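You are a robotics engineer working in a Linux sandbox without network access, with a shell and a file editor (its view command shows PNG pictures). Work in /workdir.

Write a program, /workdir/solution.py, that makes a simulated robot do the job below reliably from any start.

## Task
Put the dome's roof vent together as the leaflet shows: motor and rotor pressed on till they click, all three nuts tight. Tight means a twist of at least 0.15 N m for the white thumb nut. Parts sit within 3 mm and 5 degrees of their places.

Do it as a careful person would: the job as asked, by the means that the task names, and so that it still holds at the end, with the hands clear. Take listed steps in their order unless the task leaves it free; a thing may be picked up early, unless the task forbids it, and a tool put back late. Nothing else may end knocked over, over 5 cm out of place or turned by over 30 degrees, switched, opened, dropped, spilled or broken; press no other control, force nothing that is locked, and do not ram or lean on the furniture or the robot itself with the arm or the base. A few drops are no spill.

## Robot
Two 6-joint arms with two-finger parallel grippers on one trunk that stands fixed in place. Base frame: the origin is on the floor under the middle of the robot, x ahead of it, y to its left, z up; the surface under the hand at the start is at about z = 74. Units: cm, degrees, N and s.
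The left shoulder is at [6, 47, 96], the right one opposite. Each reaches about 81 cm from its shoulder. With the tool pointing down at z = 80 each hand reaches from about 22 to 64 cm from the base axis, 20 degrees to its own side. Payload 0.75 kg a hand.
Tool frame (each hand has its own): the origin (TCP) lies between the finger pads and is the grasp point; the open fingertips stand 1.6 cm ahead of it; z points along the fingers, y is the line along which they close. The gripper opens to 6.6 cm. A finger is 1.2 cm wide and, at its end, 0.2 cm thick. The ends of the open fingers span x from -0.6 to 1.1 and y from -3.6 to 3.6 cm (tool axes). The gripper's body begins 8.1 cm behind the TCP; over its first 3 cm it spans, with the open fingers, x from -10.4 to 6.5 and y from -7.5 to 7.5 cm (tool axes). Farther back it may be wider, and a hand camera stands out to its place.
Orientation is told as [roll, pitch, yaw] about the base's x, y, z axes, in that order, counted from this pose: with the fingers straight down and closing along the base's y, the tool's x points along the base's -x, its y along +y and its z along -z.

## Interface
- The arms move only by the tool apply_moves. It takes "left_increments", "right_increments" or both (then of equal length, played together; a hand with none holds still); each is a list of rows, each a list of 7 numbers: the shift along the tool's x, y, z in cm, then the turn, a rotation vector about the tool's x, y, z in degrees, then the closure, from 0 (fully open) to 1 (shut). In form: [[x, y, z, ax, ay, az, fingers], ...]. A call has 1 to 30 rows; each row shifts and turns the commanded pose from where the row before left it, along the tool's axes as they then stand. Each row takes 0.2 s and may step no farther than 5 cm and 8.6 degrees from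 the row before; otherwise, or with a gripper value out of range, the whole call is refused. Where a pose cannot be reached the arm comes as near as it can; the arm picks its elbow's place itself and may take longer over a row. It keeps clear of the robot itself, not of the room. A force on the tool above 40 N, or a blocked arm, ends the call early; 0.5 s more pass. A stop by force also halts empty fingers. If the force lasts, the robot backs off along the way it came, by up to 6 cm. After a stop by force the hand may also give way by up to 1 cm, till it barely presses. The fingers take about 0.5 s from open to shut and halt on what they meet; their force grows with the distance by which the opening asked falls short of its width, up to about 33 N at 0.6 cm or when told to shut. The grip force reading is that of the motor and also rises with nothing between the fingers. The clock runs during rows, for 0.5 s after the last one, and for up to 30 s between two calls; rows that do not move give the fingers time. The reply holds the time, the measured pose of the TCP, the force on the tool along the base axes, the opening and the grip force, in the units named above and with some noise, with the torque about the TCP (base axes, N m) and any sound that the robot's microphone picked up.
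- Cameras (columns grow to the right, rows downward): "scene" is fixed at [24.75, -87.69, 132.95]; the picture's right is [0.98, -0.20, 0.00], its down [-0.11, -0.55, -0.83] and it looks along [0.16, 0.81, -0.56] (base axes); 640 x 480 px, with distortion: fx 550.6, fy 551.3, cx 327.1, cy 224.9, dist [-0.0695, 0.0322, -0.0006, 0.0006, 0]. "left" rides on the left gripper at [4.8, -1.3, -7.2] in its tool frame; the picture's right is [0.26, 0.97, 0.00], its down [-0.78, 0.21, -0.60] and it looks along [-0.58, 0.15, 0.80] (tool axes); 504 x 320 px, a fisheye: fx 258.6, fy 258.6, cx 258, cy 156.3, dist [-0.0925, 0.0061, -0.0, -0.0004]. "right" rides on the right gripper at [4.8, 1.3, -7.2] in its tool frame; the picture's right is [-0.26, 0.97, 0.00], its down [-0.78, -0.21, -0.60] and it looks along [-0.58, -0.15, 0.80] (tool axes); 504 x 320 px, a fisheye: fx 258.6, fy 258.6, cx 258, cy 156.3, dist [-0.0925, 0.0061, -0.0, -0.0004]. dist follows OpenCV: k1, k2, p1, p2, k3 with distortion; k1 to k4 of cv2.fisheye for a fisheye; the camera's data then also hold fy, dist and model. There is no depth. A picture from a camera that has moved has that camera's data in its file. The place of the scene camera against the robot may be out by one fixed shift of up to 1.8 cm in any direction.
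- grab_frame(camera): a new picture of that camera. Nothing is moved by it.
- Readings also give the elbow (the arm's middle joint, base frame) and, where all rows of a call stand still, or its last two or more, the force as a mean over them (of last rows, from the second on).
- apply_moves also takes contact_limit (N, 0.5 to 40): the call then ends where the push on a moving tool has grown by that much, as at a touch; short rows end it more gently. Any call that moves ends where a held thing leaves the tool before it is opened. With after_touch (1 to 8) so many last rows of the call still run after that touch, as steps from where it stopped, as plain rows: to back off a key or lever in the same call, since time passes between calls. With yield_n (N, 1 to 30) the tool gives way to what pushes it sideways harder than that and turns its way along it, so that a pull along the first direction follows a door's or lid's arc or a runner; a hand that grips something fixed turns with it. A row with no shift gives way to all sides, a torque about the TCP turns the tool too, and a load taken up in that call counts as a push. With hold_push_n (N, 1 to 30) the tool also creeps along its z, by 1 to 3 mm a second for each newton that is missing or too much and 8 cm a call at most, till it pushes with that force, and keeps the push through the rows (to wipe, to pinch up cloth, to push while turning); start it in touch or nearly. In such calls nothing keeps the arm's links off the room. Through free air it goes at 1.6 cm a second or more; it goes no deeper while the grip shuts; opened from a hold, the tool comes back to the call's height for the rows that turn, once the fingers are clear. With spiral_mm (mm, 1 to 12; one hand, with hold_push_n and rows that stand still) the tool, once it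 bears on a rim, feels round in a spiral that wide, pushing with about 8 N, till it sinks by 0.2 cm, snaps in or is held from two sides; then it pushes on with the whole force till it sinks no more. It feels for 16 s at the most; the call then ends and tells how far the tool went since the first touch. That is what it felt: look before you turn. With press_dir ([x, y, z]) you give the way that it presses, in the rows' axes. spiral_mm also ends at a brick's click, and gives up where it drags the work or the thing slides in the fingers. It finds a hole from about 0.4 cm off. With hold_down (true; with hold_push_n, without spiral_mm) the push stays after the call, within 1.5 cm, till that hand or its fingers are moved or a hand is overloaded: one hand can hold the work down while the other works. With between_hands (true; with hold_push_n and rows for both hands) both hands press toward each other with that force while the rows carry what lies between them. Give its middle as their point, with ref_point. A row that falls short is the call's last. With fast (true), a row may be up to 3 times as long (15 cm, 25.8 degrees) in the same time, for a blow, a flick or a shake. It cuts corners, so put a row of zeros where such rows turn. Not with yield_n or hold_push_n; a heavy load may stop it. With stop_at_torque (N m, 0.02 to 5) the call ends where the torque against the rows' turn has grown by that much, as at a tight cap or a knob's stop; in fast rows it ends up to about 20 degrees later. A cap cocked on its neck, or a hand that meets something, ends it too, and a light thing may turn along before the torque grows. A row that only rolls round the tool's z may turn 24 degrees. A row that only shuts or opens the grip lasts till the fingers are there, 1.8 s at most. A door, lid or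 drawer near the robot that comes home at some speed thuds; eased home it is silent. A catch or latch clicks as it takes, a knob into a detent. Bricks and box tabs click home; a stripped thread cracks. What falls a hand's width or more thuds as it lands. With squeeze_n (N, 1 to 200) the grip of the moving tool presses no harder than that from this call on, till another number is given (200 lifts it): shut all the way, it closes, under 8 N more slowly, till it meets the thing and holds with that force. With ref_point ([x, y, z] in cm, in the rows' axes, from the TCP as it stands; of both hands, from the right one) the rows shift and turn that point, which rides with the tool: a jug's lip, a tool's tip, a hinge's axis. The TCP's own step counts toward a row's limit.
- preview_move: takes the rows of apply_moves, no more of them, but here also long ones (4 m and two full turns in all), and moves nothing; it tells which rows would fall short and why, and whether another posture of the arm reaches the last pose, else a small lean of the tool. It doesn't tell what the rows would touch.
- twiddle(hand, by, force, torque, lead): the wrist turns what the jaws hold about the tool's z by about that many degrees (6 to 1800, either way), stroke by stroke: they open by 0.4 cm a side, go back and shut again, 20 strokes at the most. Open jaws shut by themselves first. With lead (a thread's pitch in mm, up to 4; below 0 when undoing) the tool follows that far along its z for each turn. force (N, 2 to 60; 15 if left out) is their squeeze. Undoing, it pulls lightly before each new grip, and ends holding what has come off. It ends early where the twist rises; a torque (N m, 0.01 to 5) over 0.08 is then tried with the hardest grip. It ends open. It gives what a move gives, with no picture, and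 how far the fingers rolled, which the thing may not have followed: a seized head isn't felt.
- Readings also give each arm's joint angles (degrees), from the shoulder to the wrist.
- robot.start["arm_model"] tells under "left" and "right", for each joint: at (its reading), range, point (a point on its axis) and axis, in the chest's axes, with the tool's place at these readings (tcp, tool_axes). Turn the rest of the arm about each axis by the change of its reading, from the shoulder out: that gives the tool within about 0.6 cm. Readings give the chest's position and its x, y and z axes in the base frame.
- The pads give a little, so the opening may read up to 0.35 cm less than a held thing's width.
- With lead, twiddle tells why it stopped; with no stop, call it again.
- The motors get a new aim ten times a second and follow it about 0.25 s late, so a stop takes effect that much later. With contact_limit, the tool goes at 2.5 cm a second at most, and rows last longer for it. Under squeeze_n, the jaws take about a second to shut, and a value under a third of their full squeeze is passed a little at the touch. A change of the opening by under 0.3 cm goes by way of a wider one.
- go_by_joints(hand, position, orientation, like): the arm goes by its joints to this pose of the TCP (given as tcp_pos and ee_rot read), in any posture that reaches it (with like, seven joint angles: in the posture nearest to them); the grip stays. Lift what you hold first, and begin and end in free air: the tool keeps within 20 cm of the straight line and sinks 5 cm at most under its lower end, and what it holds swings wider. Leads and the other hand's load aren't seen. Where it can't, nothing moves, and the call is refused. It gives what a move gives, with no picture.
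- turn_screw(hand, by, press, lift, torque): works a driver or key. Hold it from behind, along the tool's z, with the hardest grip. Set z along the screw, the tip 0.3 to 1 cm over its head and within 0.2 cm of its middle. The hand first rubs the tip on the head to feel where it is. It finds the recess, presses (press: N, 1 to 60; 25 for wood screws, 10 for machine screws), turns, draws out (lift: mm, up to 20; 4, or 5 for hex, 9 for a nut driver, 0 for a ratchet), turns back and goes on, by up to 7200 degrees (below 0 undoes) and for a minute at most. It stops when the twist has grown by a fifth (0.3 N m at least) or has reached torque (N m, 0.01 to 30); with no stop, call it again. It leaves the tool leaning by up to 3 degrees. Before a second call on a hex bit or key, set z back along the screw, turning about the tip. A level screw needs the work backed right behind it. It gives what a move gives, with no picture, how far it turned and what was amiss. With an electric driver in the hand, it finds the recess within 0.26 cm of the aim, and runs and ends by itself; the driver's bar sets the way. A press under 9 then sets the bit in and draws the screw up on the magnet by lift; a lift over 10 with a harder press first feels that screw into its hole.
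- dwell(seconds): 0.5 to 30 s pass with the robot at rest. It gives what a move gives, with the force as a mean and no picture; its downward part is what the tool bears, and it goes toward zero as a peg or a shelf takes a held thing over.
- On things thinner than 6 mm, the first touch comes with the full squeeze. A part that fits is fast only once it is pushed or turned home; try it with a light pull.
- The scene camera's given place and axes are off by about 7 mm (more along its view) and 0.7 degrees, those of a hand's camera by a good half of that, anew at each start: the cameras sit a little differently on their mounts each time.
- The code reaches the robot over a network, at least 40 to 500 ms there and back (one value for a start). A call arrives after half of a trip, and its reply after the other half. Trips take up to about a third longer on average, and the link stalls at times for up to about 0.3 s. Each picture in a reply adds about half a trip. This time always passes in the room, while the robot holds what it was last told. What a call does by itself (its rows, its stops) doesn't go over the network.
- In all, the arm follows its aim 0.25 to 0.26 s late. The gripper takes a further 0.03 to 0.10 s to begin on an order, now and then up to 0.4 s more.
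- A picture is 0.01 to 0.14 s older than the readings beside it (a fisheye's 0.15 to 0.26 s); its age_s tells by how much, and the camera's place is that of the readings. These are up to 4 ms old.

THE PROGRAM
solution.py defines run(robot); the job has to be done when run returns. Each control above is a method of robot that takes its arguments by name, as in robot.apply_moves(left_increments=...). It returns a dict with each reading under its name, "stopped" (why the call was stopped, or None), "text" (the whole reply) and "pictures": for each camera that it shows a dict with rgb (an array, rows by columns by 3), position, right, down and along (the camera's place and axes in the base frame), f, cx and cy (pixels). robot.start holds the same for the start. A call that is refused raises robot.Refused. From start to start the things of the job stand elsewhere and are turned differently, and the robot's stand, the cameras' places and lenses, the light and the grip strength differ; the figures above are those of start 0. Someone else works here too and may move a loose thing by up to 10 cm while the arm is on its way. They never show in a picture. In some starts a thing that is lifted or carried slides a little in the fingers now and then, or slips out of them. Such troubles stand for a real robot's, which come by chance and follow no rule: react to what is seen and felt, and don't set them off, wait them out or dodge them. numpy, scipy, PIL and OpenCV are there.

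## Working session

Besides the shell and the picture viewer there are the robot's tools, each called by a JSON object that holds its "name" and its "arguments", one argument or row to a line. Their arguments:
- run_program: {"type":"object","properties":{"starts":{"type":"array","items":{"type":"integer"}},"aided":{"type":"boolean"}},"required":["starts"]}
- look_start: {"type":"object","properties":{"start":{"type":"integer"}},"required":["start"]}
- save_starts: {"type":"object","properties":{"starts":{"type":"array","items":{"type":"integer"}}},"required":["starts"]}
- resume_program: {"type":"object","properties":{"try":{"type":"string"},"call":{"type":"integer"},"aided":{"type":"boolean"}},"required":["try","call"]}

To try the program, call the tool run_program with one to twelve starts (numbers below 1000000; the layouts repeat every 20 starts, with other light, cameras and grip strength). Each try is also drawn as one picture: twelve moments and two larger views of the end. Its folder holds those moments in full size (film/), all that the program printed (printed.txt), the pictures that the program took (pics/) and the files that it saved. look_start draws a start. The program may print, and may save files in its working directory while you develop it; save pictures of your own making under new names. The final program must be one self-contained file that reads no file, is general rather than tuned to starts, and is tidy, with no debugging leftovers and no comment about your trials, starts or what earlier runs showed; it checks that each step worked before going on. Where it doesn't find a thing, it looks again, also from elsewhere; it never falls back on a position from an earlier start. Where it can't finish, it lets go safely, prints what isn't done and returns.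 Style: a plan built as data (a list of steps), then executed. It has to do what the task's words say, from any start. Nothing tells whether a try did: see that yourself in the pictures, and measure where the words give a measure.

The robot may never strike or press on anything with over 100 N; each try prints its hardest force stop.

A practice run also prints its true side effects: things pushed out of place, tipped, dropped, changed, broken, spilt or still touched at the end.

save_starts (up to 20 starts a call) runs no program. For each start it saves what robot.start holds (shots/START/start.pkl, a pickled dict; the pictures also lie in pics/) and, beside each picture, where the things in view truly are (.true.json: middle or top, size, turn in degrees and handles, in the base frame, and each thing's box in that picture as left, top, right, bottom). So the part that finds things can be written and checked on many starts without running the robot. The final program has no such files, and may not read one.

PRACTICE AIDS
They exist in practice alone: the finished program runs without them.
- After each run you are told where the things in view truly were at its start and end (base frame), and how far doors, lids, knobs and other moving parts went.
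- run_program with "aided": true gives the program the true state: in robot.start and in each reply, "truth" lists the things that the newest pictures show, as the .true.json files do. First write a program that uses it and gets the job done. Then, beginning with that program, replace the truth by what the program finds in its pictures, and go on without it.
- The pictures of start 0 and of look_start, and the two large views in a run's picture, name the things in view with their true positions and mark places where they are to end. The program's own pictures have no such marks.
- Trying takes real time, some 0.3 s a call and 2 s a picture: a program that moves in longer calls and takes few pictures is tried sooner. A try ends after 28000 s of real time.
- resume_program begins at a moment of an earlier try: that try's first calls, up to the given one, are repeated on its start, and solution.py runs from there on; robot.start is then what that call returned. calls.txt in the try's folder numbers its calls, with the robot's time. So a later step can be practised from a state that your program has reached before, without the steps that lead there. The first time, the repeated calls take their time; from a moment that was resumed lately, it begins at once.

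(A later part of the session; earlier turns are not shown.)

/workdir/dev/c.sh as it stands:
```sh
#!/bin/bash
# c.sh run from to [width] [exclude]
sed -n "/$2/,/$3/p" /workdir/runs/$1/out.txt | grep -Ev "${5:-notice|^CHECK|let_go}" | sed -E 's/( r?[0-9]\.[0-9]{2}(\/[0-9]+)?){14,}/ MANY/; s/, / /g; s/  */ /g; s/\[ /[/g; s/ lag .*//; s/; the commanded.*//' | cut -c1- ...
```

{"name": "run_program", "arguments": {
  "starts": [149,160,161,162,163,164,165,166,167,168,170,171],
  "aided": true
}}

```text
start 149: the program ran to its end; ended at 809 s after 618 calls; force stops 0; side effects: none; picture: runs/042_start149/film.png
truly, at the start (base frame, cm): vent housing middle [48.2, -14.2, 77.8], turned -90.0 degrees; insect screen middle [52.6, -33.4, 75.4], turned -84.0 degrees; solar hood middle [50.7, 5.8, 75.0], turned -90.0 degrees; fan motor middle [32.3, -21.3, 75.7], turned -112.0 degrees; fan rotor middle [37.7, -36.7, 75.0], turned -100.0 degrees; white thumb nut middle [36.8, 11.3, 74.8], turned -59.0 degrees; white thumb nut middle [32.9, 0.6, 74.8], turned -68.0 degrees; white thumb nut middle [28.4, -12.2, 74.8], turned -85.0 degrees; brass post middle [40.7, -59.2, 79.8], turned -90.0 degrees; green mosaic pane middle [54.7, -52.9, 79.4], turned 0.0 degrees; brass post middle [35.7, -59.2, 79.8], turned -90.0 degrees; yellow mosaic pane middle [54.7, -56.5, 79.4], turned 0.0 degrees; brass post middle [40.7, -64.2, 79.8], turned -90.0 degrees; brass post middle [35.7, -64.2, 79.8], turned -90.0 degrees; purple mosaic pane middle [54.7, -60.1, 79.4], turned 0.0 degrees; vent leaflet middle [72.0, -31.2, 87.3], turned -90.0 degrees
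truly, at the end (base frame, cm): vent housing middle [48.7, -14.3, 77.8], turned -91.0 degrees; insect screen middle [48.7, -14.3, 78.8], turned -71.0 degrees; solar hood middle [48.8, -14.3, 81.2], turned -92.0 degrees; white thumb nut middle [45.5, -8.4, 81.5], turned -155.0 degrees; white thumb nut middle [55.5, -14.5, 81.5], turned 95.0 degrees; white thumb nut middle [45.2, -20.1, 81.5], turned -61.0 degrees; brass post middle [35.7, -59.2, 79.8], turned -90.0 degrees; brass post middle [40.7, -59.2, 79.8], turned -90.0 degrees; brass post middle [35.7, -64.2, 79.8], turned -90.0 degrees; green mosaic pane middle [54.7, -52.9, 79.4], turned 0.0 degrees; brass post middle [40.7, -64.2, 79.8], turned -90.0 degrees; yellow mosaic pane middle [54.7, -56.5, 79.4], turned 0.0 degrees; post holder middle [38.2, -64.2, 74.9], turned -90.0 degrees; brass post middle [35.7, -69.2, 79.8], turned -90.0 degrees; purple mosaic pane middle [54.7, -60.1, 79.4], turned 0.0 degrees; brass post middle [40.7, -69.2, 79.8], turned -90.0 degrees
truly, parts that move: dome door turns from 0 (shut) to 95 (open) degrees: 0 at the start, 0 to 0 on the way, 0 at the end
press the rotor onto the shaft till it clicks: the rotor was lost from sight as the hand came down
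The vent is put together.
 real 1764 cpu 47

start 160: the program ran to its end; ended at 976 s after 662 calls; force stops 0; side effects: none; picture: runs/042_start160/film.png
truly, at the start (base frame, cm): vent housing middle [48.2, -14.2, 77.8], turned -90.0 degrees; insect screen middle [51.8, -35.2, 75.4], turned -86.0 degrees; solar hood middle [50.7, 5.8, 75.0], turned -90.0 degrees; fan motor middle [29.8, -17.8, 75.7], turned -105.0 degrees; fan rotor middle [36.7, -31.1, 75.0], turned -90.0 degrees; white thumb nut middle [29.5, 3.2, 74.8], turned -123.0 degrees; white thumb nut middle [28.7, -9.0, 74.8], turned -67.0 degrees; white thumb nut middle [34.9, -5.3, 74.8], turned -82.0 degrees; green mosaic pane middle [54.7, -52.9, 79.4], turned 0.0 degrees; brass post middle [40.7, -59.2, 79.8], turned -90.0 degrees; yellow mosaic pane middle [54.7, -56.5, 79.4], turned 0.0 degrees; brass post middle [35.7, -59.2, 79.8], turned -90.0 degrees; vent leaflet middle [72.0, -31.2, 87.3], turned -90.0 degrees; purple mosaic pane middle [54.7, -60.1, 79.4], turned 0.0 degrees; brass post middle [40.7, -64.2, 79.8], turned -90.0 degrees; brass post middle [35.7, -64.2, 79.8], turned -90.0 degrees
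truly, at the end (base frame, cm): vent housing middle [48.8, -14.9, 77.8], turned -87.0 degrees; insect screen middle [48.8, -14.9, 78.8], turned -66.0 degrees; solar hood middle [48.8, -14.9, 81.2], turned -87.0 degrees; white thumb nut middle [45.1, -9.2, 81.5], turned 101.0 degrees; white thumb nut middle [45.7, -20.9, 81.5], turned -24.0 degrees; white thumb nut middle [55.6, -14.6, 81.5], turned 32.0 degrees; brass post middle [35.7, -59.2, 79.8], turned -90.0 degrees; brass post middle [40.7, -59.2, 79.8], turned -90.0 degrees; brass post middle [35.7, -64.2, 79.8], turned -90.0 degrees; brass post middle [40.7, -64.2, 79.8], turned -90.0 degrees; green mosaic pane middle [54.7, -52.9, 79.4], turned 0.0 degrees; yellow mosaic pane middle [54.7, -56.5, 79.4], turned 0.0 degrees; post holder middle [38.2, -64.2, 74.9], turned -90.0 degrees; brass post middle [35.7, -69.2, 79.8], turned -90.0 degrees; brass post middle [40.7, -69.2, 79.8], turned -90.0 degrees; purple mosaic pane middle [54.7, -60.1, 79.4], turned 0.0 degrees
truly, parts that move: dome door turns from 0 (shut) to 95 (open) degrees: 0 at the start, 0 to 0 on the way, 0 at the end
The vent is put together.
 real 1989 cpu 40

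start 161: the program ran to its end; ended at 1004 s after 609 calls; force stops 0; side effects: none; picture: runs/042_start161/film.png
truly, at the start (base frame, cm): vent housing middle [48.2, -14.2, 77.8], turned -90.0 degrees; insect screen middle [49.8, -37.2, 75.4], turned -58.0 degrees; solar hood middle [50.7, 5.8, 75.0], turned -90.0 degrees; fan motor middle [30.2, -18.9, 75.7], turned -105.0 degrees; fan rotor middle [34.1, -29.2, 75.0], turned -83.0 degrees; white thumb nut middle [27.8, -2.6, 74.8], turned -61.0 degrees; white thumb nut middle [28.6, -9.8, 74.8], turned -63.0 degrees; white thumb nut middle [36.7, -2.0, 74.8], turned -111.0 degrees; green mosaic pane middle [54.7, -52.9, 79.4], turned 0.0 degrees; vent leaflet middle [72.0, -31.2, 87.3], turned -90.0 degrees; brass post middle [40.7, -59.2, 79.8], turned -90.0 degrees; brass post middle [35.7, -59.2, 79.8], turned -90.0 degrees; yellow mosaic pane middle [54.7, -56.5, 79.4], turned 0.0 degrees; purple mosaic pane middle [54.7, -60.1, 79.4], turned 0.0 degrees; brass post middle [40.7, -64.2, 79.8], turned -90.0 degrees; brass post middle [35.7, -64.2, 79.8], turned -90.0 degrees
truly, at the end (base frame, cm): vent housing middle [48.0, -14.2, 77.8], turned -88.0 degrees; insect screen middle [48.0, -14.2, 78.8], turned -49.0 degrees; solar hood middle [48.0, -14.2, 81.2], turned -87.0 degrees; white thumb nut middle [54.8, -13.9, 81.5], turned 81.0 degrees; white thumb nut middle [44.9, -20.2, 81.5], turned -28.0 degrees; white thumb nut middle [44.4, -8.5, 81.5], turned 155.0 degrees; brass post middle [35.7, -59.2, 79.8], turned -90.0 degrees; brass post middle [40.7, -59.2, 79.8], turned -90.0 degrees; brass post middle [35.7, -64.2, 79.8], turned -90.0 degrees; green mosaic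 pane middle [54.7, -52.9, 79.4], turned 0.0 degrees; brass post middle [40.7, -64.2, 79.8], turned -90.0 degrees; yellow mosaic pane middle [54.7, -56.5, 79.4], turned 0.0 degrees; post holder middle [38.2, -64.2, 74.9], turned -90.0 degrees; brass post middle [35.7, -69.2, 79.8], turned -90.0 degrees; purple mosaic pane middle [54.7, -60.1, 79.4], turned 0.0 degrees; brass post middle [40.7, -69.2, 79.8], turned -90.0 degrees
truly, parts that move: dome door turns from 0 (shut) to 95 (open) degrees: 0 at the start, 0 to 0 on the way, 0 at the end
The vent is put together.
 real 2205 cpu 61

start 162: the program ran to its end; ended at 898 s after 639 calls; force stops 0; side effects: none; picture: runs/042_start162/film.png
truly, at the start (base frame, cm): vent housing middle [47.8, -12.7, 77.8], turned -93.0 degrees; insect screen middle [52.7, -32.2, 75.4], turned -90.0 degrees; solar hood middle [50.7, 5.8, 75.0], turned -90.0 degrees; fan motor middle [28.5, -20.3, 75.7], turned -94.0 degrees; fan rotor middle [39.4, -36.2, 75.0], turned -76.0 degrees; white thumb nut middle [35.6, 9.3, 74.8], turned -68.0 degrees; white thumb nut middle [30.3, 2.8, 74.8], turned -95.0 degrees; white thumb nut middle [31.7, -6.0, 74.8], turned -105.0 degrees; green mosaic pane middle [54.7, -52.9, 79.4], turned 0.0 degrees; brass post middle [40.7, -59.2, 79.8], turned -90.0 degrees; brass post middle [35.7, -59.2, 79.8], turned -90.0 degrees; yellow mosaic pane middle [54.7, -56.5, 79.4], turned 0.0 degrees; vent leaflet middle [72.0, -31.2, 87.3], turned -90.0 degrees; brass post middle [40.7, -64.2, 79.8], turned -90.0 degrees; brass post middle [35.7, -64.2, 79.8], turned -90.0 degrees; purple mosaic pane middle [54.7, -60.1, 79.4], turned 0.0 degrees
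truly, at the end (base frame, cm): vent housing middle [48.9, -13.8, 77.8], turned -92.0 degrees; insect screen middle [49.0, -13.9, 78.8], turned -84.0 degrees; solar hood middle [48.9, -13.8, 81.2], turned -92.0 degrees; white thumb nut middle [45.8, -7.8, 81.5], turned 150.0 degrees; white thumb nut middle [55.7, -14.1, 81.5], turned 17.0 degrees; white thumb nut middle [45.3, -19.6, 81.5], turned -53.0 degrees; brass post middle [35.7, -59.2, 79.8], turned -90.0 degrees; brass post middle [40.7, -59.2, 79.8], turned -90.0 degrees; brass post middle [35.7, -64.2, 79.8], turned -90.0 degrees; brass post middle [40.7, -64.2, 79.8], turned -90.0 degrees; green mosaic pane middle [54.7, -52.9, 79.4], turned 0.0 degrees; yellow mosaic pane middle [54.7, -56.5, 79.4], turned 0.0 degrees; post holder middle [38.2, -64.2, 74.9], turned -90.0 degrees; brass post middle [35.7, -69.2, 79.8], turned -90.0 degrees; brass post middle [40.7, -69.2, 79.8], turned -90.0 degrees; purple mosaic pane middle [54.7, -60.1, 79.4], turned 0.0 degrees
truly, parts that move: dome door turns from 0 (shut) to 95 (open) degrees: 0 at the start, 0 to 0 on the way, 0 at the end
The vent is put together.
 real 1955 cpu 75

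start 163: the program ran to its end; ended at 827 s after 654 calls; force stops 0; side effects: none; picture: runs/042_start163/film.png
truly, at the start (base frame, cm): vent housing middle [48.2, -14.2, 77.8], turned -90.0 degrees; insect screen middle [49.8, -35.3, 75.4], turned -97.0 degrees; solar hood middle [50.7, 5.8, 75.0], turned -90.0 degrees; fan motor middle [28.9, -12.6, 75.7], turned -125.0 degrees; fan rotor middle [35.0, -31.6, 75.0], turned -82.0 degrees; white thumb nut middle [33.3, 9.0, 74.8], turned -103.0 degrees; white thumb nut middle [28.3, -0.9, 74.8], turned -76.0 degrees; white thumb nut middle [35.1, -1.1, 74.8], turned -124.0 degrees; brass post middle [35.7, -59.2, 79.8], turned -90.0 degrees; brass post middle [40.7, -59.2, 79.8], turned -90.0 degrees; green mosaic pane middle [54.7, -52.9, 79.4], turned 0.0 degrees; vent leaflet middle [72.0, -31.2, 87.3], turned -90.0 degrees
truly, at the end (base frame, cm): vent housing middle [48.1, -15.1, 77.8], turned -87.0 degrees; insect screen middle [48.0, -15.1, 78.8], turned -87.0 degrees; solar hood middle [48.1, -15.1, 81.2], turned -88.0 degrees; white thumb nut middle [44.4, -9.4, 81.5], turned 149.0 degrees; white thumb nut middle [44.9, -21.1, 81.5], turned -37.0 degrees; white thumb nut middle [54.8, -14.8, 81.5], turned -10.0 degrees; brass post middle [35.7, -59.2, 79.8], turned -90.0 degrees; brass post middle [40.7, -59.2, 79.8], turned -90.0 degrees; brass post middle [35.7, -64.2, 79.8], turned -90.0 degrees; green mosaic pane middle [54.7, -52.9, 79.4], turned 0.0 degrees; brass post middle [40.7, -64.2, 79.8], turned -90.0 degrees; yellow mosaic pane middle [54.7, -56.5, 79.4], turned 0.0 degrees; post holder middle [38.2, -64.2, 74.9], turned -90.0 degrees; brass post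 middle [35.7, -69.2, 79.8], turned -90.0 degrees; purple mosaic pane middle [54.7, -60.1, 79.4], turned 0.0 degrees; brass post middle [40.7, -69.2, 79.8], turned -90.0 degrees
truly, parts that move: dome door turns from 0 (shut) to 95 (open) degrees: 0 at the start, 0 to 0 on the way, 0 at the end
The vent is put together.
 real 1801 cpu 46

start 164: the program ran to its end; ended at 780 s after 634 calls; force stops 0; side effects: none; picture: runs/042_start164/film.png
truly, at the start (base frame, cm): vent housing middle [48.2, -14.2, 77.8], turned -90.0 degrees; insect screen middle [52.7, -33.6, 75.4], turned -91.0 degrees; solar hood middle [50.7, 5.8, 75.0], turned -90.0 degrees; fan motor middle [28.0, -18.3, 75.7], turned -65.0 degrees; fan rotor middle [34.7, -35.8, 75.0], turned -119.0 degrees; white thumb nut middle [39.8, -1.0, 74.8], turned -95.0 degrees; white thumb nut middle [32.0, 1.0, 74.8], turned -80.0 degrees; white thumb nut middle [31.4, -5.7, 74.8], turned -67.0 degrees; brass post middle [35.7, -59.2, 79.8], turned -90.0 degrees; brass post middle [40.7, -59.2, 79.8], turned -90.0 degrees; green mosaic pane middle [54.7, -52.9, 79.4], turned 0.0 degrees; vent leaflet middle [72.0, -31.2, 87.3], turned -90.0 degrees
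truly, at the end (base frame, cm): vent housing middle [46.5, -13.2, 77.8], turned -88.0 degrees; insect screen middle [46.6, -13.2, 78.8], turned -82.0 degrees; solar hood middle [46.6, -13.2, 81.2], turned -88.0 degrees; white thumb nut middle [42.9, -7.5, 81.5], turned 175.0 degrees; white thumb nut middle [53.3, -13.0, 81.5], turned 38.0 degrees; white thumb nut middle [43.4, -19.3, 81.5], turned -42.0 degrees; brass post middle [35.7, -59.2, 79.8], turned -90.0 degrees; brass post middle [40.7, -59.2, 79.8], turned -90.0 degrees; brass post middle [35.7, -64.2, 79.8], turned -90.0 degrees; brass post middle [40.7, -64.2, 79.8], turned -90.0 degrees; green mosaic pane middle [54.7, -52.9, 79.4], turned 0.0 degrees; yellow mosaic pane middle [54.7, -56.5, 79.4], turned 0.0 degrees; post holder middle [38.2, -64.2, 74.9], turned -90.0 degrees; brass post middle [35.7, -69.2, 79.8], turned -90.0 degrees; brass post middle [40.7, -69.2, 79.8], turned -90.0 degrees; purple mosaic pane middle [54.7, -60.1, 79.4], turned 0.0 degrees
truly, parts that move: dome door turns from 0 (shut) to 95 (open) degrees: 0 at the start, 0 to 0 on the way, 0 at the end
The vent is put together.
 real 1712 cpu 42

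start 165: the program ran to its end; ended at 1091 s after 621 calls; force stops 0; side effects: none; picture: runs/042_start165/film.png
truly, at the start (base frame, cm): vent housing middle [48.2, -14.2, 77.8], turned -90.0 degrees; insect screen middle [49.5, -37.4, 75.4], turned -85.0 degrees; solar hood middle [50.7, 5.8, 75.0], turned -90.0 degrees; fan motor middle [32.5, -20.8, 75.7], turned -87.0 degrees; fan rotor middle [36.7, -31.1, 75.0], turned -90.0 degrees; white thumb nut middle [34.9, 10.4, 74.8], turned -89.0 degrees; white thumb nut middle [33.9, 1.8, 74.8], turned -63.0 degrees; white thumb nut middle [36.0, -4.2, 74.8], turned -86.0 degrees; green mosaic pane middle [54.7, -52.9, 79.4], turned 0.0 degrees; brass post middle [40.7, -59.2, 79.8], turned -90.0 degrees; yellow mosaic pane middle [54.7, -56.5, 79.4], turned 0.0 degrees; brass post middle [35.7, -59.2, 79.8], turned -90.0 degrees; purple mosaic pane middle [54.7, -60.1, 79.4], turned 0.0 degrees; vent leaflet middle [72.0, -31.2, 87.3], turned -90.0 degrees; brass post middle [40.7, -64.2, 79.8], turned -90.0 degrees; brass post middle [35.7, -64.2, 79.8], turned -90.0 degrees
truly, at the end (base frame, cm): vent housing middle [47.6, -13.4, 77.8], turned -86.0 degrees; insect screen middle [47.7, -13.4, 78.8], turned -70.0 degrees; solar hood middle [47.7, -13.4, 81.2], turned -87.0 degrees; white thumb nut middle [43.9, -7.7, 81.5], turned 144.0 degrees; white thumb nut middle [54.4, -12.9, 81.5], turned 101.0 degrees; white thumb nut middle [44.6, -19.5, 81.5], turned -10.0 degrees; brass post middle [35.7, -59.2, 79.8], turned -90.0 degrees; brass post middle [40.7, -59.2, 79.8], turned -90.0 degrees; brass post middle [35.7, -64.2, 79.8], turned -90.0 degrees; green mosaic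 pane middle [54.7, -52.9, 79.4], turned 0.0 degrees; brass post middle [40.7, -64.2, 79.8], turned -90.0 degrees; yellow mosaic pane middle [54.7, -56.5, 79.4], turned 0.0 degrees; post holder middle [38.2, -64.2, 74.9], turned -90.0 degrees; brass post middle [35.7, -69.2, 79.8], turned -90.0 degrees; purple mosaic pane middle [54.7, -60.1, 79.4], turned 0.0 degrees; brass post middle [40.7, -69.2, 79.8], turned -90.0 degrees
truly, parts that move: dome door turns from 0 (shut) to 95 (open) degrees: 0 at the start, 0 to 0 on the way, 0 at the end
The vent is put together.
 real 2223 cpu 51

start 166: the program ran to its end; ended at 818 s after 636 calls; force stops 0; side effects: none; picture: runs/042_start166/film.png
truly, at the start (base frame, cm): vent housing middle [47.9, -13.3, 77.8], turned -91.0 degrees; insect screen middle [52.5, -34.7, 75.4], turned -96.0 degrees; solar hood middle [50.7, 5.8, 75.0], turned -90.0 degrees; fan motor middle [32.5, -20.1, 75.7], turned -115.0 degrees; fan rotor middle [34.2, -33.6, 75.0], turned -87.0 degrees; white thumb nut middle [36.2, 9.0, 74.8], turned -73.0 degrees; white thumb nut middle [32.0, 1.5, 74.8], turned -118.0 degrees; white thumb nut middle [28.9, -16.0, 74.8], turned -94.0 degrees; brass post middle [35.7, -59.2, 79.8], turned -90.0 degrees; brass post middle [40.7, -59.2, 79.8], turned -90.0 degrees; green mosaic pane middle [54.7, -52.9, 79.4], turned 0.0 degrees; yellow mosaic pane middle [54.7, -56.5, 79.4], turned 0.0 degrees; brass post middle [35.7, -64.2, 79.8], turned -90.0 degrees; vent leaflet middle [72.0, -31.2, 87.3], turned -90.0 degrees; brass post middle [40.7, -64.2, 79.8], turned -90.0 degrees; purple mosaic pane middle [54.7, -60.1, 79.4], turned 0.0 degrees
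truly, at the end (base frame, cm): vent housing middle [48.6, -12.7, 77.8], turned -89.0 degrees; insect screen middle [48.5, -12.7, 78.8], turned -83.0 degrees; solar hood middle [48.6, -12.7, 81.2], turned -89.0 degrees; white thumb nut middle [45.0, -6.9, 81.5], turned 172.0 degrees; white thumb nut middle [55.4, -12.6, 81.5], turned 14.0 degrees; white thumb nut middle [45.3, -18.7, 81.5], turned -54.0 degrees; brass post middle [35.7, -59.2, 79.8], turned -90.0 degrees; brass post middle [40.7, -59.2, 79.8], turned -90.0 degrees; brass post middle [35.7, -64.2, 79.8], turned -90.0 degrees; brass post middle [40.7, -64.2, 79.8], turned -90.0 degrees; green mosaic pane middle [54.7, -52.9, 79.4], turned 0.0 degrees; yellow mosaic pane middle [54.7, -56.5, 79.4], turned 0.0 degrees; post holder middle [38.2, -64.2, 74.9], turned -90.0 degrees; brass post middle [35.7, -69.2, 79.8], turned -90.0 degrees; purple mosaic pane middle [54.7, -60.1, 79.4], turned 0.0 degrees; brass post middle [40.7, -69.2, 79.8], turned -90.0 degrees
truly, parts that move: dome door turns from 0 (shut) to 95 (open) degrees: 0 at the start, 0 to 0 on the way, 0 at the end
The vent is put together.
 real 1748 cpu 46

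start 167: the program ran to its end; ended at 1122 s after 679 calls; force stops 0; side effects: none; picture: runs/042_start167/film.png
truly, at the start (base frame, cm): vent housing middle [48.2, -14.2, 77.8], turned -90.0 degrees; insect screen middle [52.5, -35.7, 75.4], turned -91.0 degrees; solar hood middle [50.7, 5.8, 75.0], turned -90.0 degrees; fan motor middle [28.9, -11.8, 75.7], turned -88.0 degrees; fan rotor middle [35.0, -28.8, 75.0], turned -82.0 degrees; white thumb nut middle [35.0, 8.1, 74.8], turned -96.0 degrees; white thumb nut middle [30.4, 0.0, 74.8], turned -90.0 degrees; white thumb nut middle [37.0, -1.9, 74.8], turned -81.0 degrees; vent leaflet middle [72.0, -31.2, 87.3], turned -90.0 degrees; green mosaic pane middle [54.7, -52.9, 79.4], turned 0.0 degrees; brass post middle [35.7, -59.2, 79.8], turned -90.0 degrees; brass post middle [40.7, -59.2, 79.8], turned -90.0 degrees; yellow mosaic pane middle [54.7, -56.5, 79.4], turned 0.0 degrees
truly, at the end (base frame, cm): vent housing middle [48.9, -15.0, 77.8], turned -90.0 degrees; insect screen middle [49.0, -14.9, 78.8], turned -71.0 degrees; solar hood middle [48.9, -14.9, 81.2], turned -90.0 degrees; white thumb nut middle [45.5, -9.1, 81.5], turned 141.0 degrees; white thumb nut middle [45.5, -20.9, 81.5], turned -75.0 degrees; white thumb nut middle [55.7, -14.9, 81.5], turned 80.0 degrees; brass post middle [35.7, -59.2, 79.8], turned -90.0 degrees; brass post middle [40.7, -59.2, 79.8], turned -90.0 degrees; brass post middle [35.7, -64.2, 79.8], turned -90.0 degrees; brass post middle [40.7, -64.2, 79.8], turned -90.0 degrees; green mosaic pane middle [54.7, -52.9, 79.4], turned 0.0 degrees; yellow mosaic pane middle [54.7, -56.5, 79.4], turned 0.0 degrees; post holder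 middle [38.2, -64.2, 74.9], turned -90.0 degrees; brass post middle [35.7, -69.2, 79.8], turned -90.0 degrees; purple mosaic pane middle [54.7, -60.1, 79.4], turned 0.0 degrees; brass post middle [40.7, -69.2, 79.8], turned -90.0 degrees
truly, parts that move: dome door turns from 0 (shut) to 95 (open) degrees: 0 at the start, 0 to 0 on the way, 0 at the end
press the motor into its cup till it clicks: the motor left the fingers
The vent is put together.
 real 2269 cpu 80

start 168: the program ran to its end; ended at 200 s after 150 calls; force stops 0; side effects: none; picture: runs/042_start168/film.png
truly, at the start (base frame, cm): vent housing middle [47.9, -13.0, 77.8], turned -86.0 degrees; insect screen middle [50.3, -36.7, 75.4], turned -94.0 degrees; solar hood middle [50.7, 5.8, 75.0], turned -90.0 degrees; fan motor middle [28.2, -17.8, 75.7], turned -121.0 degrees; fan rotor middle [34.0, -28.4, 75.0], turned -79.0 degrees; white thumb nut middle [37.3, 13.5, 74.8], turned -113.0 degrees; white thumb nut middle [31.2, 1.3, 74.8], turned -75.0 degrees; white thumb nut middle [28.6, -6.3, 74.8], turned -116.0 degrees; green mosaic pane middle [54.7, -52.9, 79.4], turned 0.0 degrees; vent leaflet middle [72.0, -31.2, 87.3], turned -90.0 degrees; brass post middle [40.7, -59.2, 79.8], turned -90.0 degrees; yellow mosaic pane middle [54.7, -56.5, 79.4], turned 0.0 degrees; brass post middle [35.7, -59.2, 79.8], turned -90.0 degrees; purple mosaic pane middle [54.7, -60.1, 79.4], turned 0.0 degrees; brass post middle [40.7, -64.2, 79.8], turned -90.0 degrees; brass post middle [35.7, -64.2, 79.8], turned -90.0 degrees
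truly, at the end (base frame, cm): vent housing middle [48.0, -12.9, 77.8], turned -86.0 degrees; insect screen middle [50.3, -36.7, 75.4], turned -94.0 degrees; solar hood middle [50.7, 5.8, 75.0], turned -90.0 degrees; fan motor middle [48.0, -12.9, 76.6], turned -134.0 degrees; fan rotor middle [48.0, -12.8, 78.4], turned -73.0 degrees; white thumb nut middle [37.3, 13.5, 74.8], turned -113.0 degrees; white thumb nut middle [31.2, 1.3, 74.8], turned -75.0 degrees; white thumb nut middle [28.6, -6.3, 74.8], turned -116.0 degrees; brass post middle [35.7, -59.2, 79.8], turned -90.0 degrees; brass post middle [40.7, -59.2, 79.8], turned -90.0 degrees; brass post middle [35.7, -64.2, 79.8], turned -90.0 degrees; brass post middle [40.7, -64.2, 79.8], turned -90.0 degrees; green mosaic pane middle [54.7, -52.9, 79.4], turned 0.0 degrees; yellow mosaic pane middle [54.7, -56.5, 79.4], turned 0.0 degrees; post holder middle [38.2, -64.2, 74.9], turned -90.0 degrees; brass post middle [35.7, -69.2, 79.8], turned -90.0 degrees
truly, parts that move: dome door turns from 0 (shut) to 95 (open) degrees: 0 at the start, 0 to 0 on the way, 0 at the end
press the rotor onto the shaft till it clicks: the rotor did not click
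Not done: press the rotor onto the shaft till it clicks; set the screen on its ledge; set the hood on the studs; start the first n
 real 336 cpu 10

start 170: the program ran to its end; ended at 832 s after 688 calls; force stops 0; side effects: none; picture: runs/042_start170/film.png
truly, at the start (base frame, cm): vent housing middle [47.7, -12.8, 77.8], turned -88.0 degrees; insect screen middle [52.6, -35.5, 75.4], turned -77.0 degrees; solar hood middle [50.7, 5.8, 75.0], turned -90.0 degrees; fan motor middle [30.0, -20.4, 75.7], turned -117.0 degrees; fan rotor middle [35.2, -30.3, 75.0], turned -114.0 degrees; white thumb nut middle [29.6, 6.0, 74.8], turned -89.0 degrees; white thumb nut middle [34.3, 0.5, 74.8], turned -82.0 degrees; white thumb nut middle [31.7, -6.9, 74.8], turned -71.0 degrees; green mosaic pane middle [54.7, -52.9, 79.4], turned 0.0 degrees; brass post middle [40.7, -59.2, 79.8], turned -90.0 degrees; brass post middle [35.7, -59.2, 79.8], turned -90.0 degrees; yellow mosaic pane middle [54.7, -56.5, 79.4], turned 0.0 degrees; vent leaflet middle [72.0, -31.2, 87.3], turned -90.0 degrees; purple mosaic pane middle [54.7, -60.1, 79.4], turned 0.0 degrees; brass post middle [40.7, -64.2, 79.8], turned -90.0 degrees; brass post middle [35.7, -64.2, 79.8], turned -90.0 degrees
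truly, at the end (base frame, cm): vent housing middle [48.4, -13.3, 77.8], turned -90.0 degrees; insect screen middle [48.5, -13.3, 78.8], turned -67.0 degrees; solar hood middle [48.4, -13.3, 81.2], turned -90.0 degrees; white thumb nut middle [45.0, -7.4, 81.5], turned 153.0 degrees; white thumb nut middle [55.2, -13.3, 81.5], turned 23.0 degrees; white thumb nut middle [45.0, -19.2, 81.5], turned -41.0 degrees; brass post middle [35.7, -59.2, 79.8], turned -90.0 degrees; brass post middle [40.7, -59.2, 79.8], turned -90.0 degrees; brass post middle [35.7, -64.2, 79.8], turned -90.0 degrees; brass post middle [40.7, -64.2, 79.8], turned -90.0 degrees; green mosaic pane middle [54.7, -52.9, 79.4], turned 0.0 degrees; yellow mosaic pane middle [54.7, -56.5, 79.4], turned 0.0 degrees; post holder middle [38.2, -64.2, 74.9], turned -90.0 degrees; brass post middle [35.7, -69.2, 79.8], turned -90.0 degrees; purple mosaic pane middle [54.7, -60.1, 79.4], turned 0.0 degrees; brass post middle [40.7, -69.2, 79.8], turned -90.0 degrees
truly, parts that move: dome door turns from 0 (shut) to 95 (open) degrees: 0 at the start, 0 to 0 on the way, 0 at the end
set the hood on the studs: the hood left the fingers
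The vent is put together.
 real 1759 cpu 42

start 171: the program ran to its end; ended at 1107 s after 647 calls; force stops 0; side effects: none; picture: runs/042_start171/film.png
truly, at the start (base frame, cm): vent housing middle [49.2, -13.1, 77.8], turned -90.0 degrees; insect screen middle [50.4, -36.2, 75.4], turned -82.0 degrees; solar hood middle [50.7, 5.8, 75.0], turned -90.0 degrees; fan motor middle [29.4, -21.7, 75.7], turned -56.0 degrees; fan rotor middle [34.0, -30.4, 75.0], turned -87.0 degrees; white thumb nut middle [32.7, 9.7, 74.8], turned -98.0 degrees; white thumb nut middle [28.4, 0.5, 74.8], turned -92.0 degrees; white thumb nut middle [38.4, -2.9, 74.8], turned -113.0 degrees
truly, at the end (base frame, cm): vent housing middle [48.8, -11.8, 77.8], turned -85.0 degrees; insect screen middle [48.8, -11.9, 78.8], turned -65.0 degrees; solar hood middle [48.8, -11.7, 81.2], turned -85.0 degrees; white thumb nut middle [44.9, -6.2, 81.5], turned 154.0 degrees; white thumb nut middle [45.9, -17.9, 81.5], turned -64.0 degrees; white thumb nut middle [55.6, -11.2, 81.5], turned 18.0 degrees; brass post middle [35.7, -59.2, 79.8], turned -90.0 degrees; brass post middle [40.7, -59.2, 79.8], turned -90.0 degrees; brass post middle [35.7, -64.2, 79.8], turned -90.0 degrees; brass post middle [40.7, -64.2, 79.8], turned -90.0 degrees; green mosaic pane middle [54.7, -52.9, 79.4], turned 0.0 degrees; yellow mosaic pane middle [54.7, -56.5, 79.4], turned 0.0 degrees; post holder middle [38.2, -64.2, 74.9], turned -90.0 degrees; brass post middle [35.7, -69.2, 79.8], turned -90.0 degrees; purple mosaic pane middle [54.7, -60.1, 79.4], turned 0.0 degrees; brass post middle [40.7, -69.2, 79.8], turned -90.0 degrees
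truly, parts that move: dome door turns from 0 (shut) to 95 (open) degrees: 0 at the start, 0 to 0 on the way, 0 at the end
press the rotor onto the shaft till it clicks: the rotor was lost from sight as the hand came down
The vent is put together.
 real 2193 cpu 65
```

```bash
cd /workdir; dev/c.sh 042_start168 "== press the motor" "did not click" 200; grep -a "heard\|bear" runs/042_start168/moves.txt | cut -c1-210 | head -40
```

```text
== press the motor into its cup till it clicks
> 9 17.3 take right motor [27.89 -16.84 74.03] y0.0 t[0. -0.]
 19 take True r0.75 r0.53 r0.52 r0.67 r0.56 r0.75 r0.52 r0.66 r0.58 0.86/105 0.87/106 0.94/79 G [0.27 0.01 3.08] [-0.2 -0.3] TRUE [28.2 -17.7 75.8] y-121 t0 | [47.9 -13.0 77.8] y-86 t0 
> 20 34.2 insert [0. 0. 0.] 38.11 0.25
 21 gauge [0.25 -0.24 8.89] y96.2 t[-0.6 0.1] 0.89/79 0.83/258 G [0.28 0.01 3.06] [-0.2 -0.2] TRUE [47.7 -13.0 84.6] y-136 t1 | [47.9 -13.0 77.8] y-86 t0 
 23 gauge [0.03 -0.13 3.03] y95.7 t[0.2 0.6] 0.81/76 0.77/249 G [0.29 0.04 2.99] [-0.1 -0.4] TRUE [47.9 -13.0 78.6] y-137 t1 | [47.9 -13.0 77.8] y-86 t0 
 28 gauge [-0.01 -0. 1.92] y95.9 t[0.1 0.4] 0.89/78 0.78/234 G [0.29 0.03 3.02] [-0.2 -0.5] TRUE [48.0 -13.0 77.6] y-137 t0 | [47.9 -13.0 77.8] y-86 t0 
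 30 gauge [-0.09 0.03 1.56] y96.1 t[0.3 0.2] 0.85/76 0.78/230 G [0.29 0.02 3.03] [-0.2 -0.4] TRUE [48.1 -12.9 77.2] y-136 t0 | [47.9 -13.0 77.8] y-86 t0 
 ! 34 48.5 apply_moves {'heard': 'snap'}
 39 sits [0.01 -0.01 0.78] y0.0 t[0.1 -0.1] 0.80/335 TRUE [48.0 -12.9 76.5] y-137 t0 | [48.0 -12.9 77.8] y-86 t0 
== press the rotor onto the shaft till it clicks
> 39 54.3 take right rotor [34.49 -27.06 74.11] y-2.7 t[-0. 0.]
 49 take True r0.86 r0.86 0.84/112 0.84/96 0.89/79 G [0.4 -0.01 2.74] [0.3 0.2] TRUE [34.1 -28.4 75.0] y-79 t0 | [48.0 -12.9 77.8] y-86 t0 
> 50 68.9 insert [0. 0. 0.] 37.94 0.60
 51 gauge [0.2 -0.12 8.99] y111.7 t[-0.8 0.9] 0.84/80 0.85/117 G [0.4 -0.01 2.75] [0.2 0.2] TRUE [48.0 -12.8 84.0] y-76 t1 | [48.0 -12.9 77.8] y-86 t0 
 57 gauge [-0.19 0.01 5.31] y112.3 t[0.1 -0. ] 0.85/80 0.83/143 G [0.4 -0. 2.75] [0.2 0.1] TRUE [48.1 -12.6 80.3] y-76 t0 | [48.0 -12.9 77.8] y-86 t0 
 59 gauge [0.02 0. 4.71] y112.0 t[0.3 -0.2] 0.87/80 0.82/158 G [0.4 -0.01 2.74] [0.3 0.1] TRUE [48.1 -13.0 79.7] y-76 t0 | [48.0 -12.9 77.8] y-86 t0 
 61 gauge [-0. 0.02 3.43] y111.8 t[0.2 -0. ] 0.88/80 0.78/199 G [0.4 -0.01 2.74] [0.3 0.2] TRUE [48.0 -12.8 78.3] y-76 t0 | [48.0 -12.9 77.8] y-86 t0 
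 67 sits [0.01 -0.02 3.27] y39.7 t[0.1 -0.1] 0.83/285 TRUE [48.0 -12.8 78.3] y-76 t0 | [48.0 -12.9 77.8] y-86 t0 
> 67 85.0 press_home 5.20
 ! 80 104.3 apply_moves {'heard': 'pop'}
 83 sits [0.01 -0.02 3.31] y38.1 t[0.1 -0.2] 0.82/288 TRUE [48.0 -12.8 78.4] y-78 t0 | [48.0 -12.9 77.8] y-86 t0 
press the rotor onto the shaft till it clicks: the rotor did not click
31 43.8 touch_down/bear/move r ents=2 [48.32, -12.41, 78.44] [-4.0, -0.6, 40.1] F [-11.0, -8.4, 9.9] T [-0.05, 0.0, 0.0] w 3.05 29.2 
32 45.1 bear_till_click/bear/move r ents=3 [48.32, -12.42, 78.42] [-4.0, -0.5, 40.0] F [-11.2, -8.5, 12.2] T [-0.05, 0.05, 0.01] w 3.05 29.1 
33 46.7 bear_till_click/bear/move r ents=4 [48.29, -12.43, 78.4] [-4.0, -0.5, 40.0] F [-11.5, -8.1, 15.0] T [-0.15, 0.17, 0.03] w 3.05 29.0 
34 48.5 bear_till_click/bear/move r ents=5 [48.26, -12.45, 77.68] [-3.9, -0.2, 40.1] F [-8.6, -6.3, 9.9] T [-0.28, 0.12, -0.08] w 3.05 28.4 {'heard': 'snap'}
35 49.4 let_go/bear/move r ents=1 [48.28, -12.42, 77.69] [-3.9, -0.2, 40.0] F [-7.2, -5.3, -0.4] T [-0.08, -0.18, -0.03] w 3.05 28.6 
62 80.0 touch_down/bear/move r ents=2 [48.47, -12.35, 79.88] [-3.9, -0.2, 39.4] F [-2.3, -2.4, 12.2] T [-0.25, 0.3, -0.02] w 2.25 28.7 
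63 80.9 let_go/bear/move r ents=1 [48.44, -12.34, 79.92] [-3.9, -0.1, 39.4] F [-2.4, -2.0, -3.3] T [-0.11, -0.03, 0.02] w 2.25 28.9 
75 94.6 bear_till_click/bear/move r ents=3 [48.45, -12.28, 80.73] [-4.0, -0.2, 39.3] F [-6.7, -6.1, 9.0] T [-0.14, 0.16, -0.05] w 1.15 0.2 
76 96.1 bear_till_click/bear/move r ents=4 [48.46, -12.27, 80.72] [-4.0, -0.2, 39.3] F [-7.2, -6.3, 12.5] T [-0.24, 0.25, -0.03] w 1.15 0.3 
77 97.9 bear_till_click/bear/move r ents=5 [48.47, -12.27, 80.72] [-4.0, -0.2, 39.3] F [-6.5, -6.1, 16.8] T [-0.33, 0.39, -0.07] w 1.15 0.0 
78 99.8 bear_till_click/bear/move r ents=6 [48.48, -12.26, 80.71] [-4.0, -0.2, 39.3] F [-9.4, -7.7, 18.4] T [-0.35, 0.4, -0.04] w 1.15 0.9 
79 102.0 bear_till_click/bear/move r ents=7 [48.49, -12.26, 80.72] [-4.0, -0.2, 39.2] F [-13.8, -12.3, 20.6] T [-0.36, 0.38, -0.03] w 1.15 0.5 
80 104.3 bear_till_click/bear/move r ents=8 [48.76, -12.05, 80.81] [-4.0, -1.0, 39.2] F [-10.9, -9.7, 25.7] T [-0.38, 0.49, -0.06] w 1.15 0.4 {'heard': 'pop'}
84 109.0 let_go/bear/move r ents=1 [47.05, -13.19, 85.29] [-4.3, 0.3, 39.3] F [-4.4, -3.9, -2.4] T [0.13, -0.08, 0.0] w 6.6 0.0 
95 121.8 bear_till_click/bear/move r ents=3 [48.55, -12.14, 80.74] [-4.1, -0.3, 39.2] F [-2.0, -3.2, 6.1] T [-0.07, 0.16, -0.02] w 1.07 0.1 
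96 123.3 bear_till_click/bear/move r ents=4 [48.66, -12.05, 80.72] [-4.1, -0.7, 39.2] F [-0.9, -1.0, 14.6] T [-0.24, 0.32, -0.02] w 1.07 0.3 
97 125.1 bear_till_click/bear/move r ents=5 [48.73, -12.01, 80.75] [-4.1, -1.0, 39.3] F [-11.8, -9.2, 18.8] T [-0.35, 0.39, -0.02] w 1.07 0.0 
98 127.0 bear_till_click/bear/move r ents=6 [48.98, -11.83, 80.87] [-4.0, -1.8, 39.3] F [-1.0, -1.0, 22.1] T [-0.32, 0.47, -0.06] w 1.07 0.7 
99 129.2 bear_till_click/bear/move r ents=7 [49.32, -11.57, 80.92] [-3.9, -3.0, 39.3] F [-1.8, -0.9, 18.4] T [-0.29, 0.34, -0.03] w 1.07 0.1 
100 131.6 bear_till_click/bear/move r ents=8 [49.66, -11.25, 80.85] [-3.8, -4.5, 39.3] F [-1.7, -1.1, 21.1] T [-0.34, 0.37, -0.03] w 1.07 0.8 
104 136.2 let_go/bear/move r ents=1 [46.9, -13.43, 85.22] [-4.3, 0.3, 39.4] F [5.6, 3.1, 0.7] T [-0.08, 0.2, 0.0] w 6.6 0.0 
116 150.0 bear_till_click/bear/move r ents=3 [48.35, -12.2, 80.72] [-4.6, -0.5, 39.4] F [2.3, 2.2, 12.3] T [-0.17, 0.24, -0.04] w 1.12 0.3 
117 151.5 bear_till_click/bear/move r ents=4 [48.41, -12.14, 80.73] [-4.6, -0.7, 39.4] F [-2.5, -2.1, 16.2] T [-0.31, 0.34, -0.02] w 1.12 0.3 
118 153.2 bear_till_click/bear/move r ents=5 [48.42, -12.12, 80.74] [-4.6, -0.8, 39.3] F [-8.3, -6.1, 16.3] T [-0.31, 0.39, -0.01] w 1.12 0.4 
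119 155.2 bear_till_click/bear/move r ents=6 [48.54, -12.01, 80.8] [-4.5, -1.3, 39.3] F [-4.9, -3.0, 23.2] T [-0.43, 0.46, -0.07] w 1.12 0.1 
120 157.5 bear_till_click/bear/move r ents=7 [48.87, -11.76, 80.99] [-4.4, -2.6, 39.3] F [0.5, 1.2, 24.2] T [-0.33, 0.46, -0.09] w 1.12 0.7 
121 159.8 bear_till_click/bear/move r ents=8 [49.23, -11.45, 80.95] [-4.3, -4.1, 39.4] F [-1.5, 0.8, 23.0] T [-0.35, 0.4, -0.05] w 1.12 0.2 
125 164.4 let_go/bear/move r ents=1 [47.03, -13.28, 85.51] [-4.3, 0.2, 39.0] F [-3.2, -2.8, -1.9] T [0.11, -0.18, 0.01] w 6.6 0.0 
138 179.3 bear_till_click/bear/move r ents=3 [48.51, -12.18, 80.74] [-4.3, -0.3, 39.3] F [-6.3, -4.9, 7.3] T [-0.16, 0.15, -0.02] w 1.1 0.0 
139 180.8 bear_till_click/bear/move r ents=4 [48.56, -12.14, 80.74] [-4.2, -0.4, 39.3] F [-2.3, -1.8, 13.8] T [-0.26, 0.28, -0.01] w 1.1 0.0 
140 182.5 bear_till_click/bear/move r ents=5 [48.62, -12.09, 80.74] [-4.2, -0.6, 39.3] F [-4.6, -2.6, 20.0] T [-0.37, 0.43, 0.02] w 1.1 0.0 
141 184.4 bear_till_click/bear/move r ents=6 [48.65, -12.05, 80.76] [-4.2, -0.8, 39.3] F [-7.3, -6.2, 22.7] T [-0.35, 0.46, -0.06] w 1.1 0.2 
142 186.6 bear_till_click/bear/move r ents=7 [48.93, -11.83, 80.9] [-4.2, -1.9, 39.3] F [-2.9, -4.3, 23.8] T [-0.28, 0.5, -0.05] w 1.1 0.2 
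143 188.9 bear_till_click/bear/move r ents=8 [49.37, -11.45, 80.92] [-4.1, -3.5, 39.3] F [-3.6, -3.1, 19.6] T [-0.32, 0.35, -0.02] w 1.1 0.3 
147 193.4 let_go/bear/move r ents=1 [47.16, -13.35, 85.59] [-4.3, -0.1, 39.0] F [0.8, 0.6, -1.0] T [0.03, 0.02, 0.0] w 6.6 0.0 
```

```bash
cd /workdir; grep -a -B3 "lost from" runs/042_*/out.txt | cut -c1-220; grep -a -A8 "left the tool" runs/042_*/out.txt | grep -v notice | sed -E 's/ r?0\.[0-9]{2}(\/[0-9]+)?//g'| cut -c1-200
```

```text
runs/042_start149/out.txt-== press the rotor onto the shaft till it clicks
runs/042_start149/out.txt-> 43 56.9 take right rotor [ 37.95 -37.43  74.16] y44.6 t[0. 0.]
runs/042_start149/out.txt-   48 take RAISED r0.86 r0.86 0.04/98  TRUE [31.8, -30.5, 75.0] y-115 t0 | [48.2, -14.2, 77.8] y-90 t0 
runs/042_start149/out.txt:press the rotor onto the shaft till it clicks: the rotor was lost from sight as the hand came down
--
runs/042_start171/out.txt-== press the rotor onto the shaft till it clicks
runs/042_start171/out.txt-> 34 57.3 take right rotor [ 34.42 -30.41  74.07] y-14.9 t[-0.  0.]
runs/042_start171/out.txt-   39 take RAISED r0.85 r0.85 0.03/107  TRUE [38.5, -38.3, 75.0] y-81 t0 | [49.2, -13.1, 77.8] y-90 t0 
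runs/042_start171/out.txt:press the rotor onto the shaft till it clicks: the rotor was lost from sight as the hand came down
runs/042_start167/out.txt:   ! 21 36.8 apply_moves {'stopped': 'stopped in row 7 (right hand): the held thing left the tool; the commanded pose is now the measured one'}
runs/042_start167/out.txt-press the motor into its cup till it clicks: the motor left the fingers
runs/042_start167/out.txt-> 21 36.8 recover
runs/042_start167/out.txt-> 21 36.8 let_go right 5
runs/042_start167/out.txt-   27 overlook True  TRUE [48.2, -14.2, 77.8] y-90 t0 b[ 0.  -0.1  0.7 -0.6]
runs/042_start167/out.txt-   29 sits   TRUE [28.0, -11.8, 75.7] y-92 t0 | [48.2, -14.2, 77.8] y-90 t0 
runs/042_start167/out.txt-> 31 51.4 take right motor [ 27.92 -11.51  73.93] y0.0 t[-0.  0.]
runs/042_start167/out.txt-   40 take True G [0.22 0.   2.78] [ 0.2 -0. ] TRUE [28.1, -11.8, 75.7] y-92 t0 | [48.2, -14.2, 77.8] y-90 t0 
--
runs/042_start170/out.txt:   ! 124 121.8 apply_moves {'stopped': 'stopped in row 8 (right hand): the held thing left the tool; the commanded pose is now the measured one'}
runs/042_start170/out.txt-set the hood on the studs: the hood left the fingers
runs/042_start170/out.txt-> 124 121.8 recover
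runs/042_start170/out.txt-   127 overlook True  TRUE [47.7, -12.8, 77.8] y-87 t0 b[-0.2  0.   2.4 -1.1]
runs/042_start170/out.txt-> 127 125.0 stand_by
runs/042_start170/out.txt-   130 sits   TRUE [50.3, 5.9, 75.0] y-95 t0 | [47.7, -12.8, 77.8] y-87 t0 
runs/042_start170/out.txt-> 135 140.0 take right hood [50.64  6.08 74.47] y-6.9 t[-0. -0.]
```

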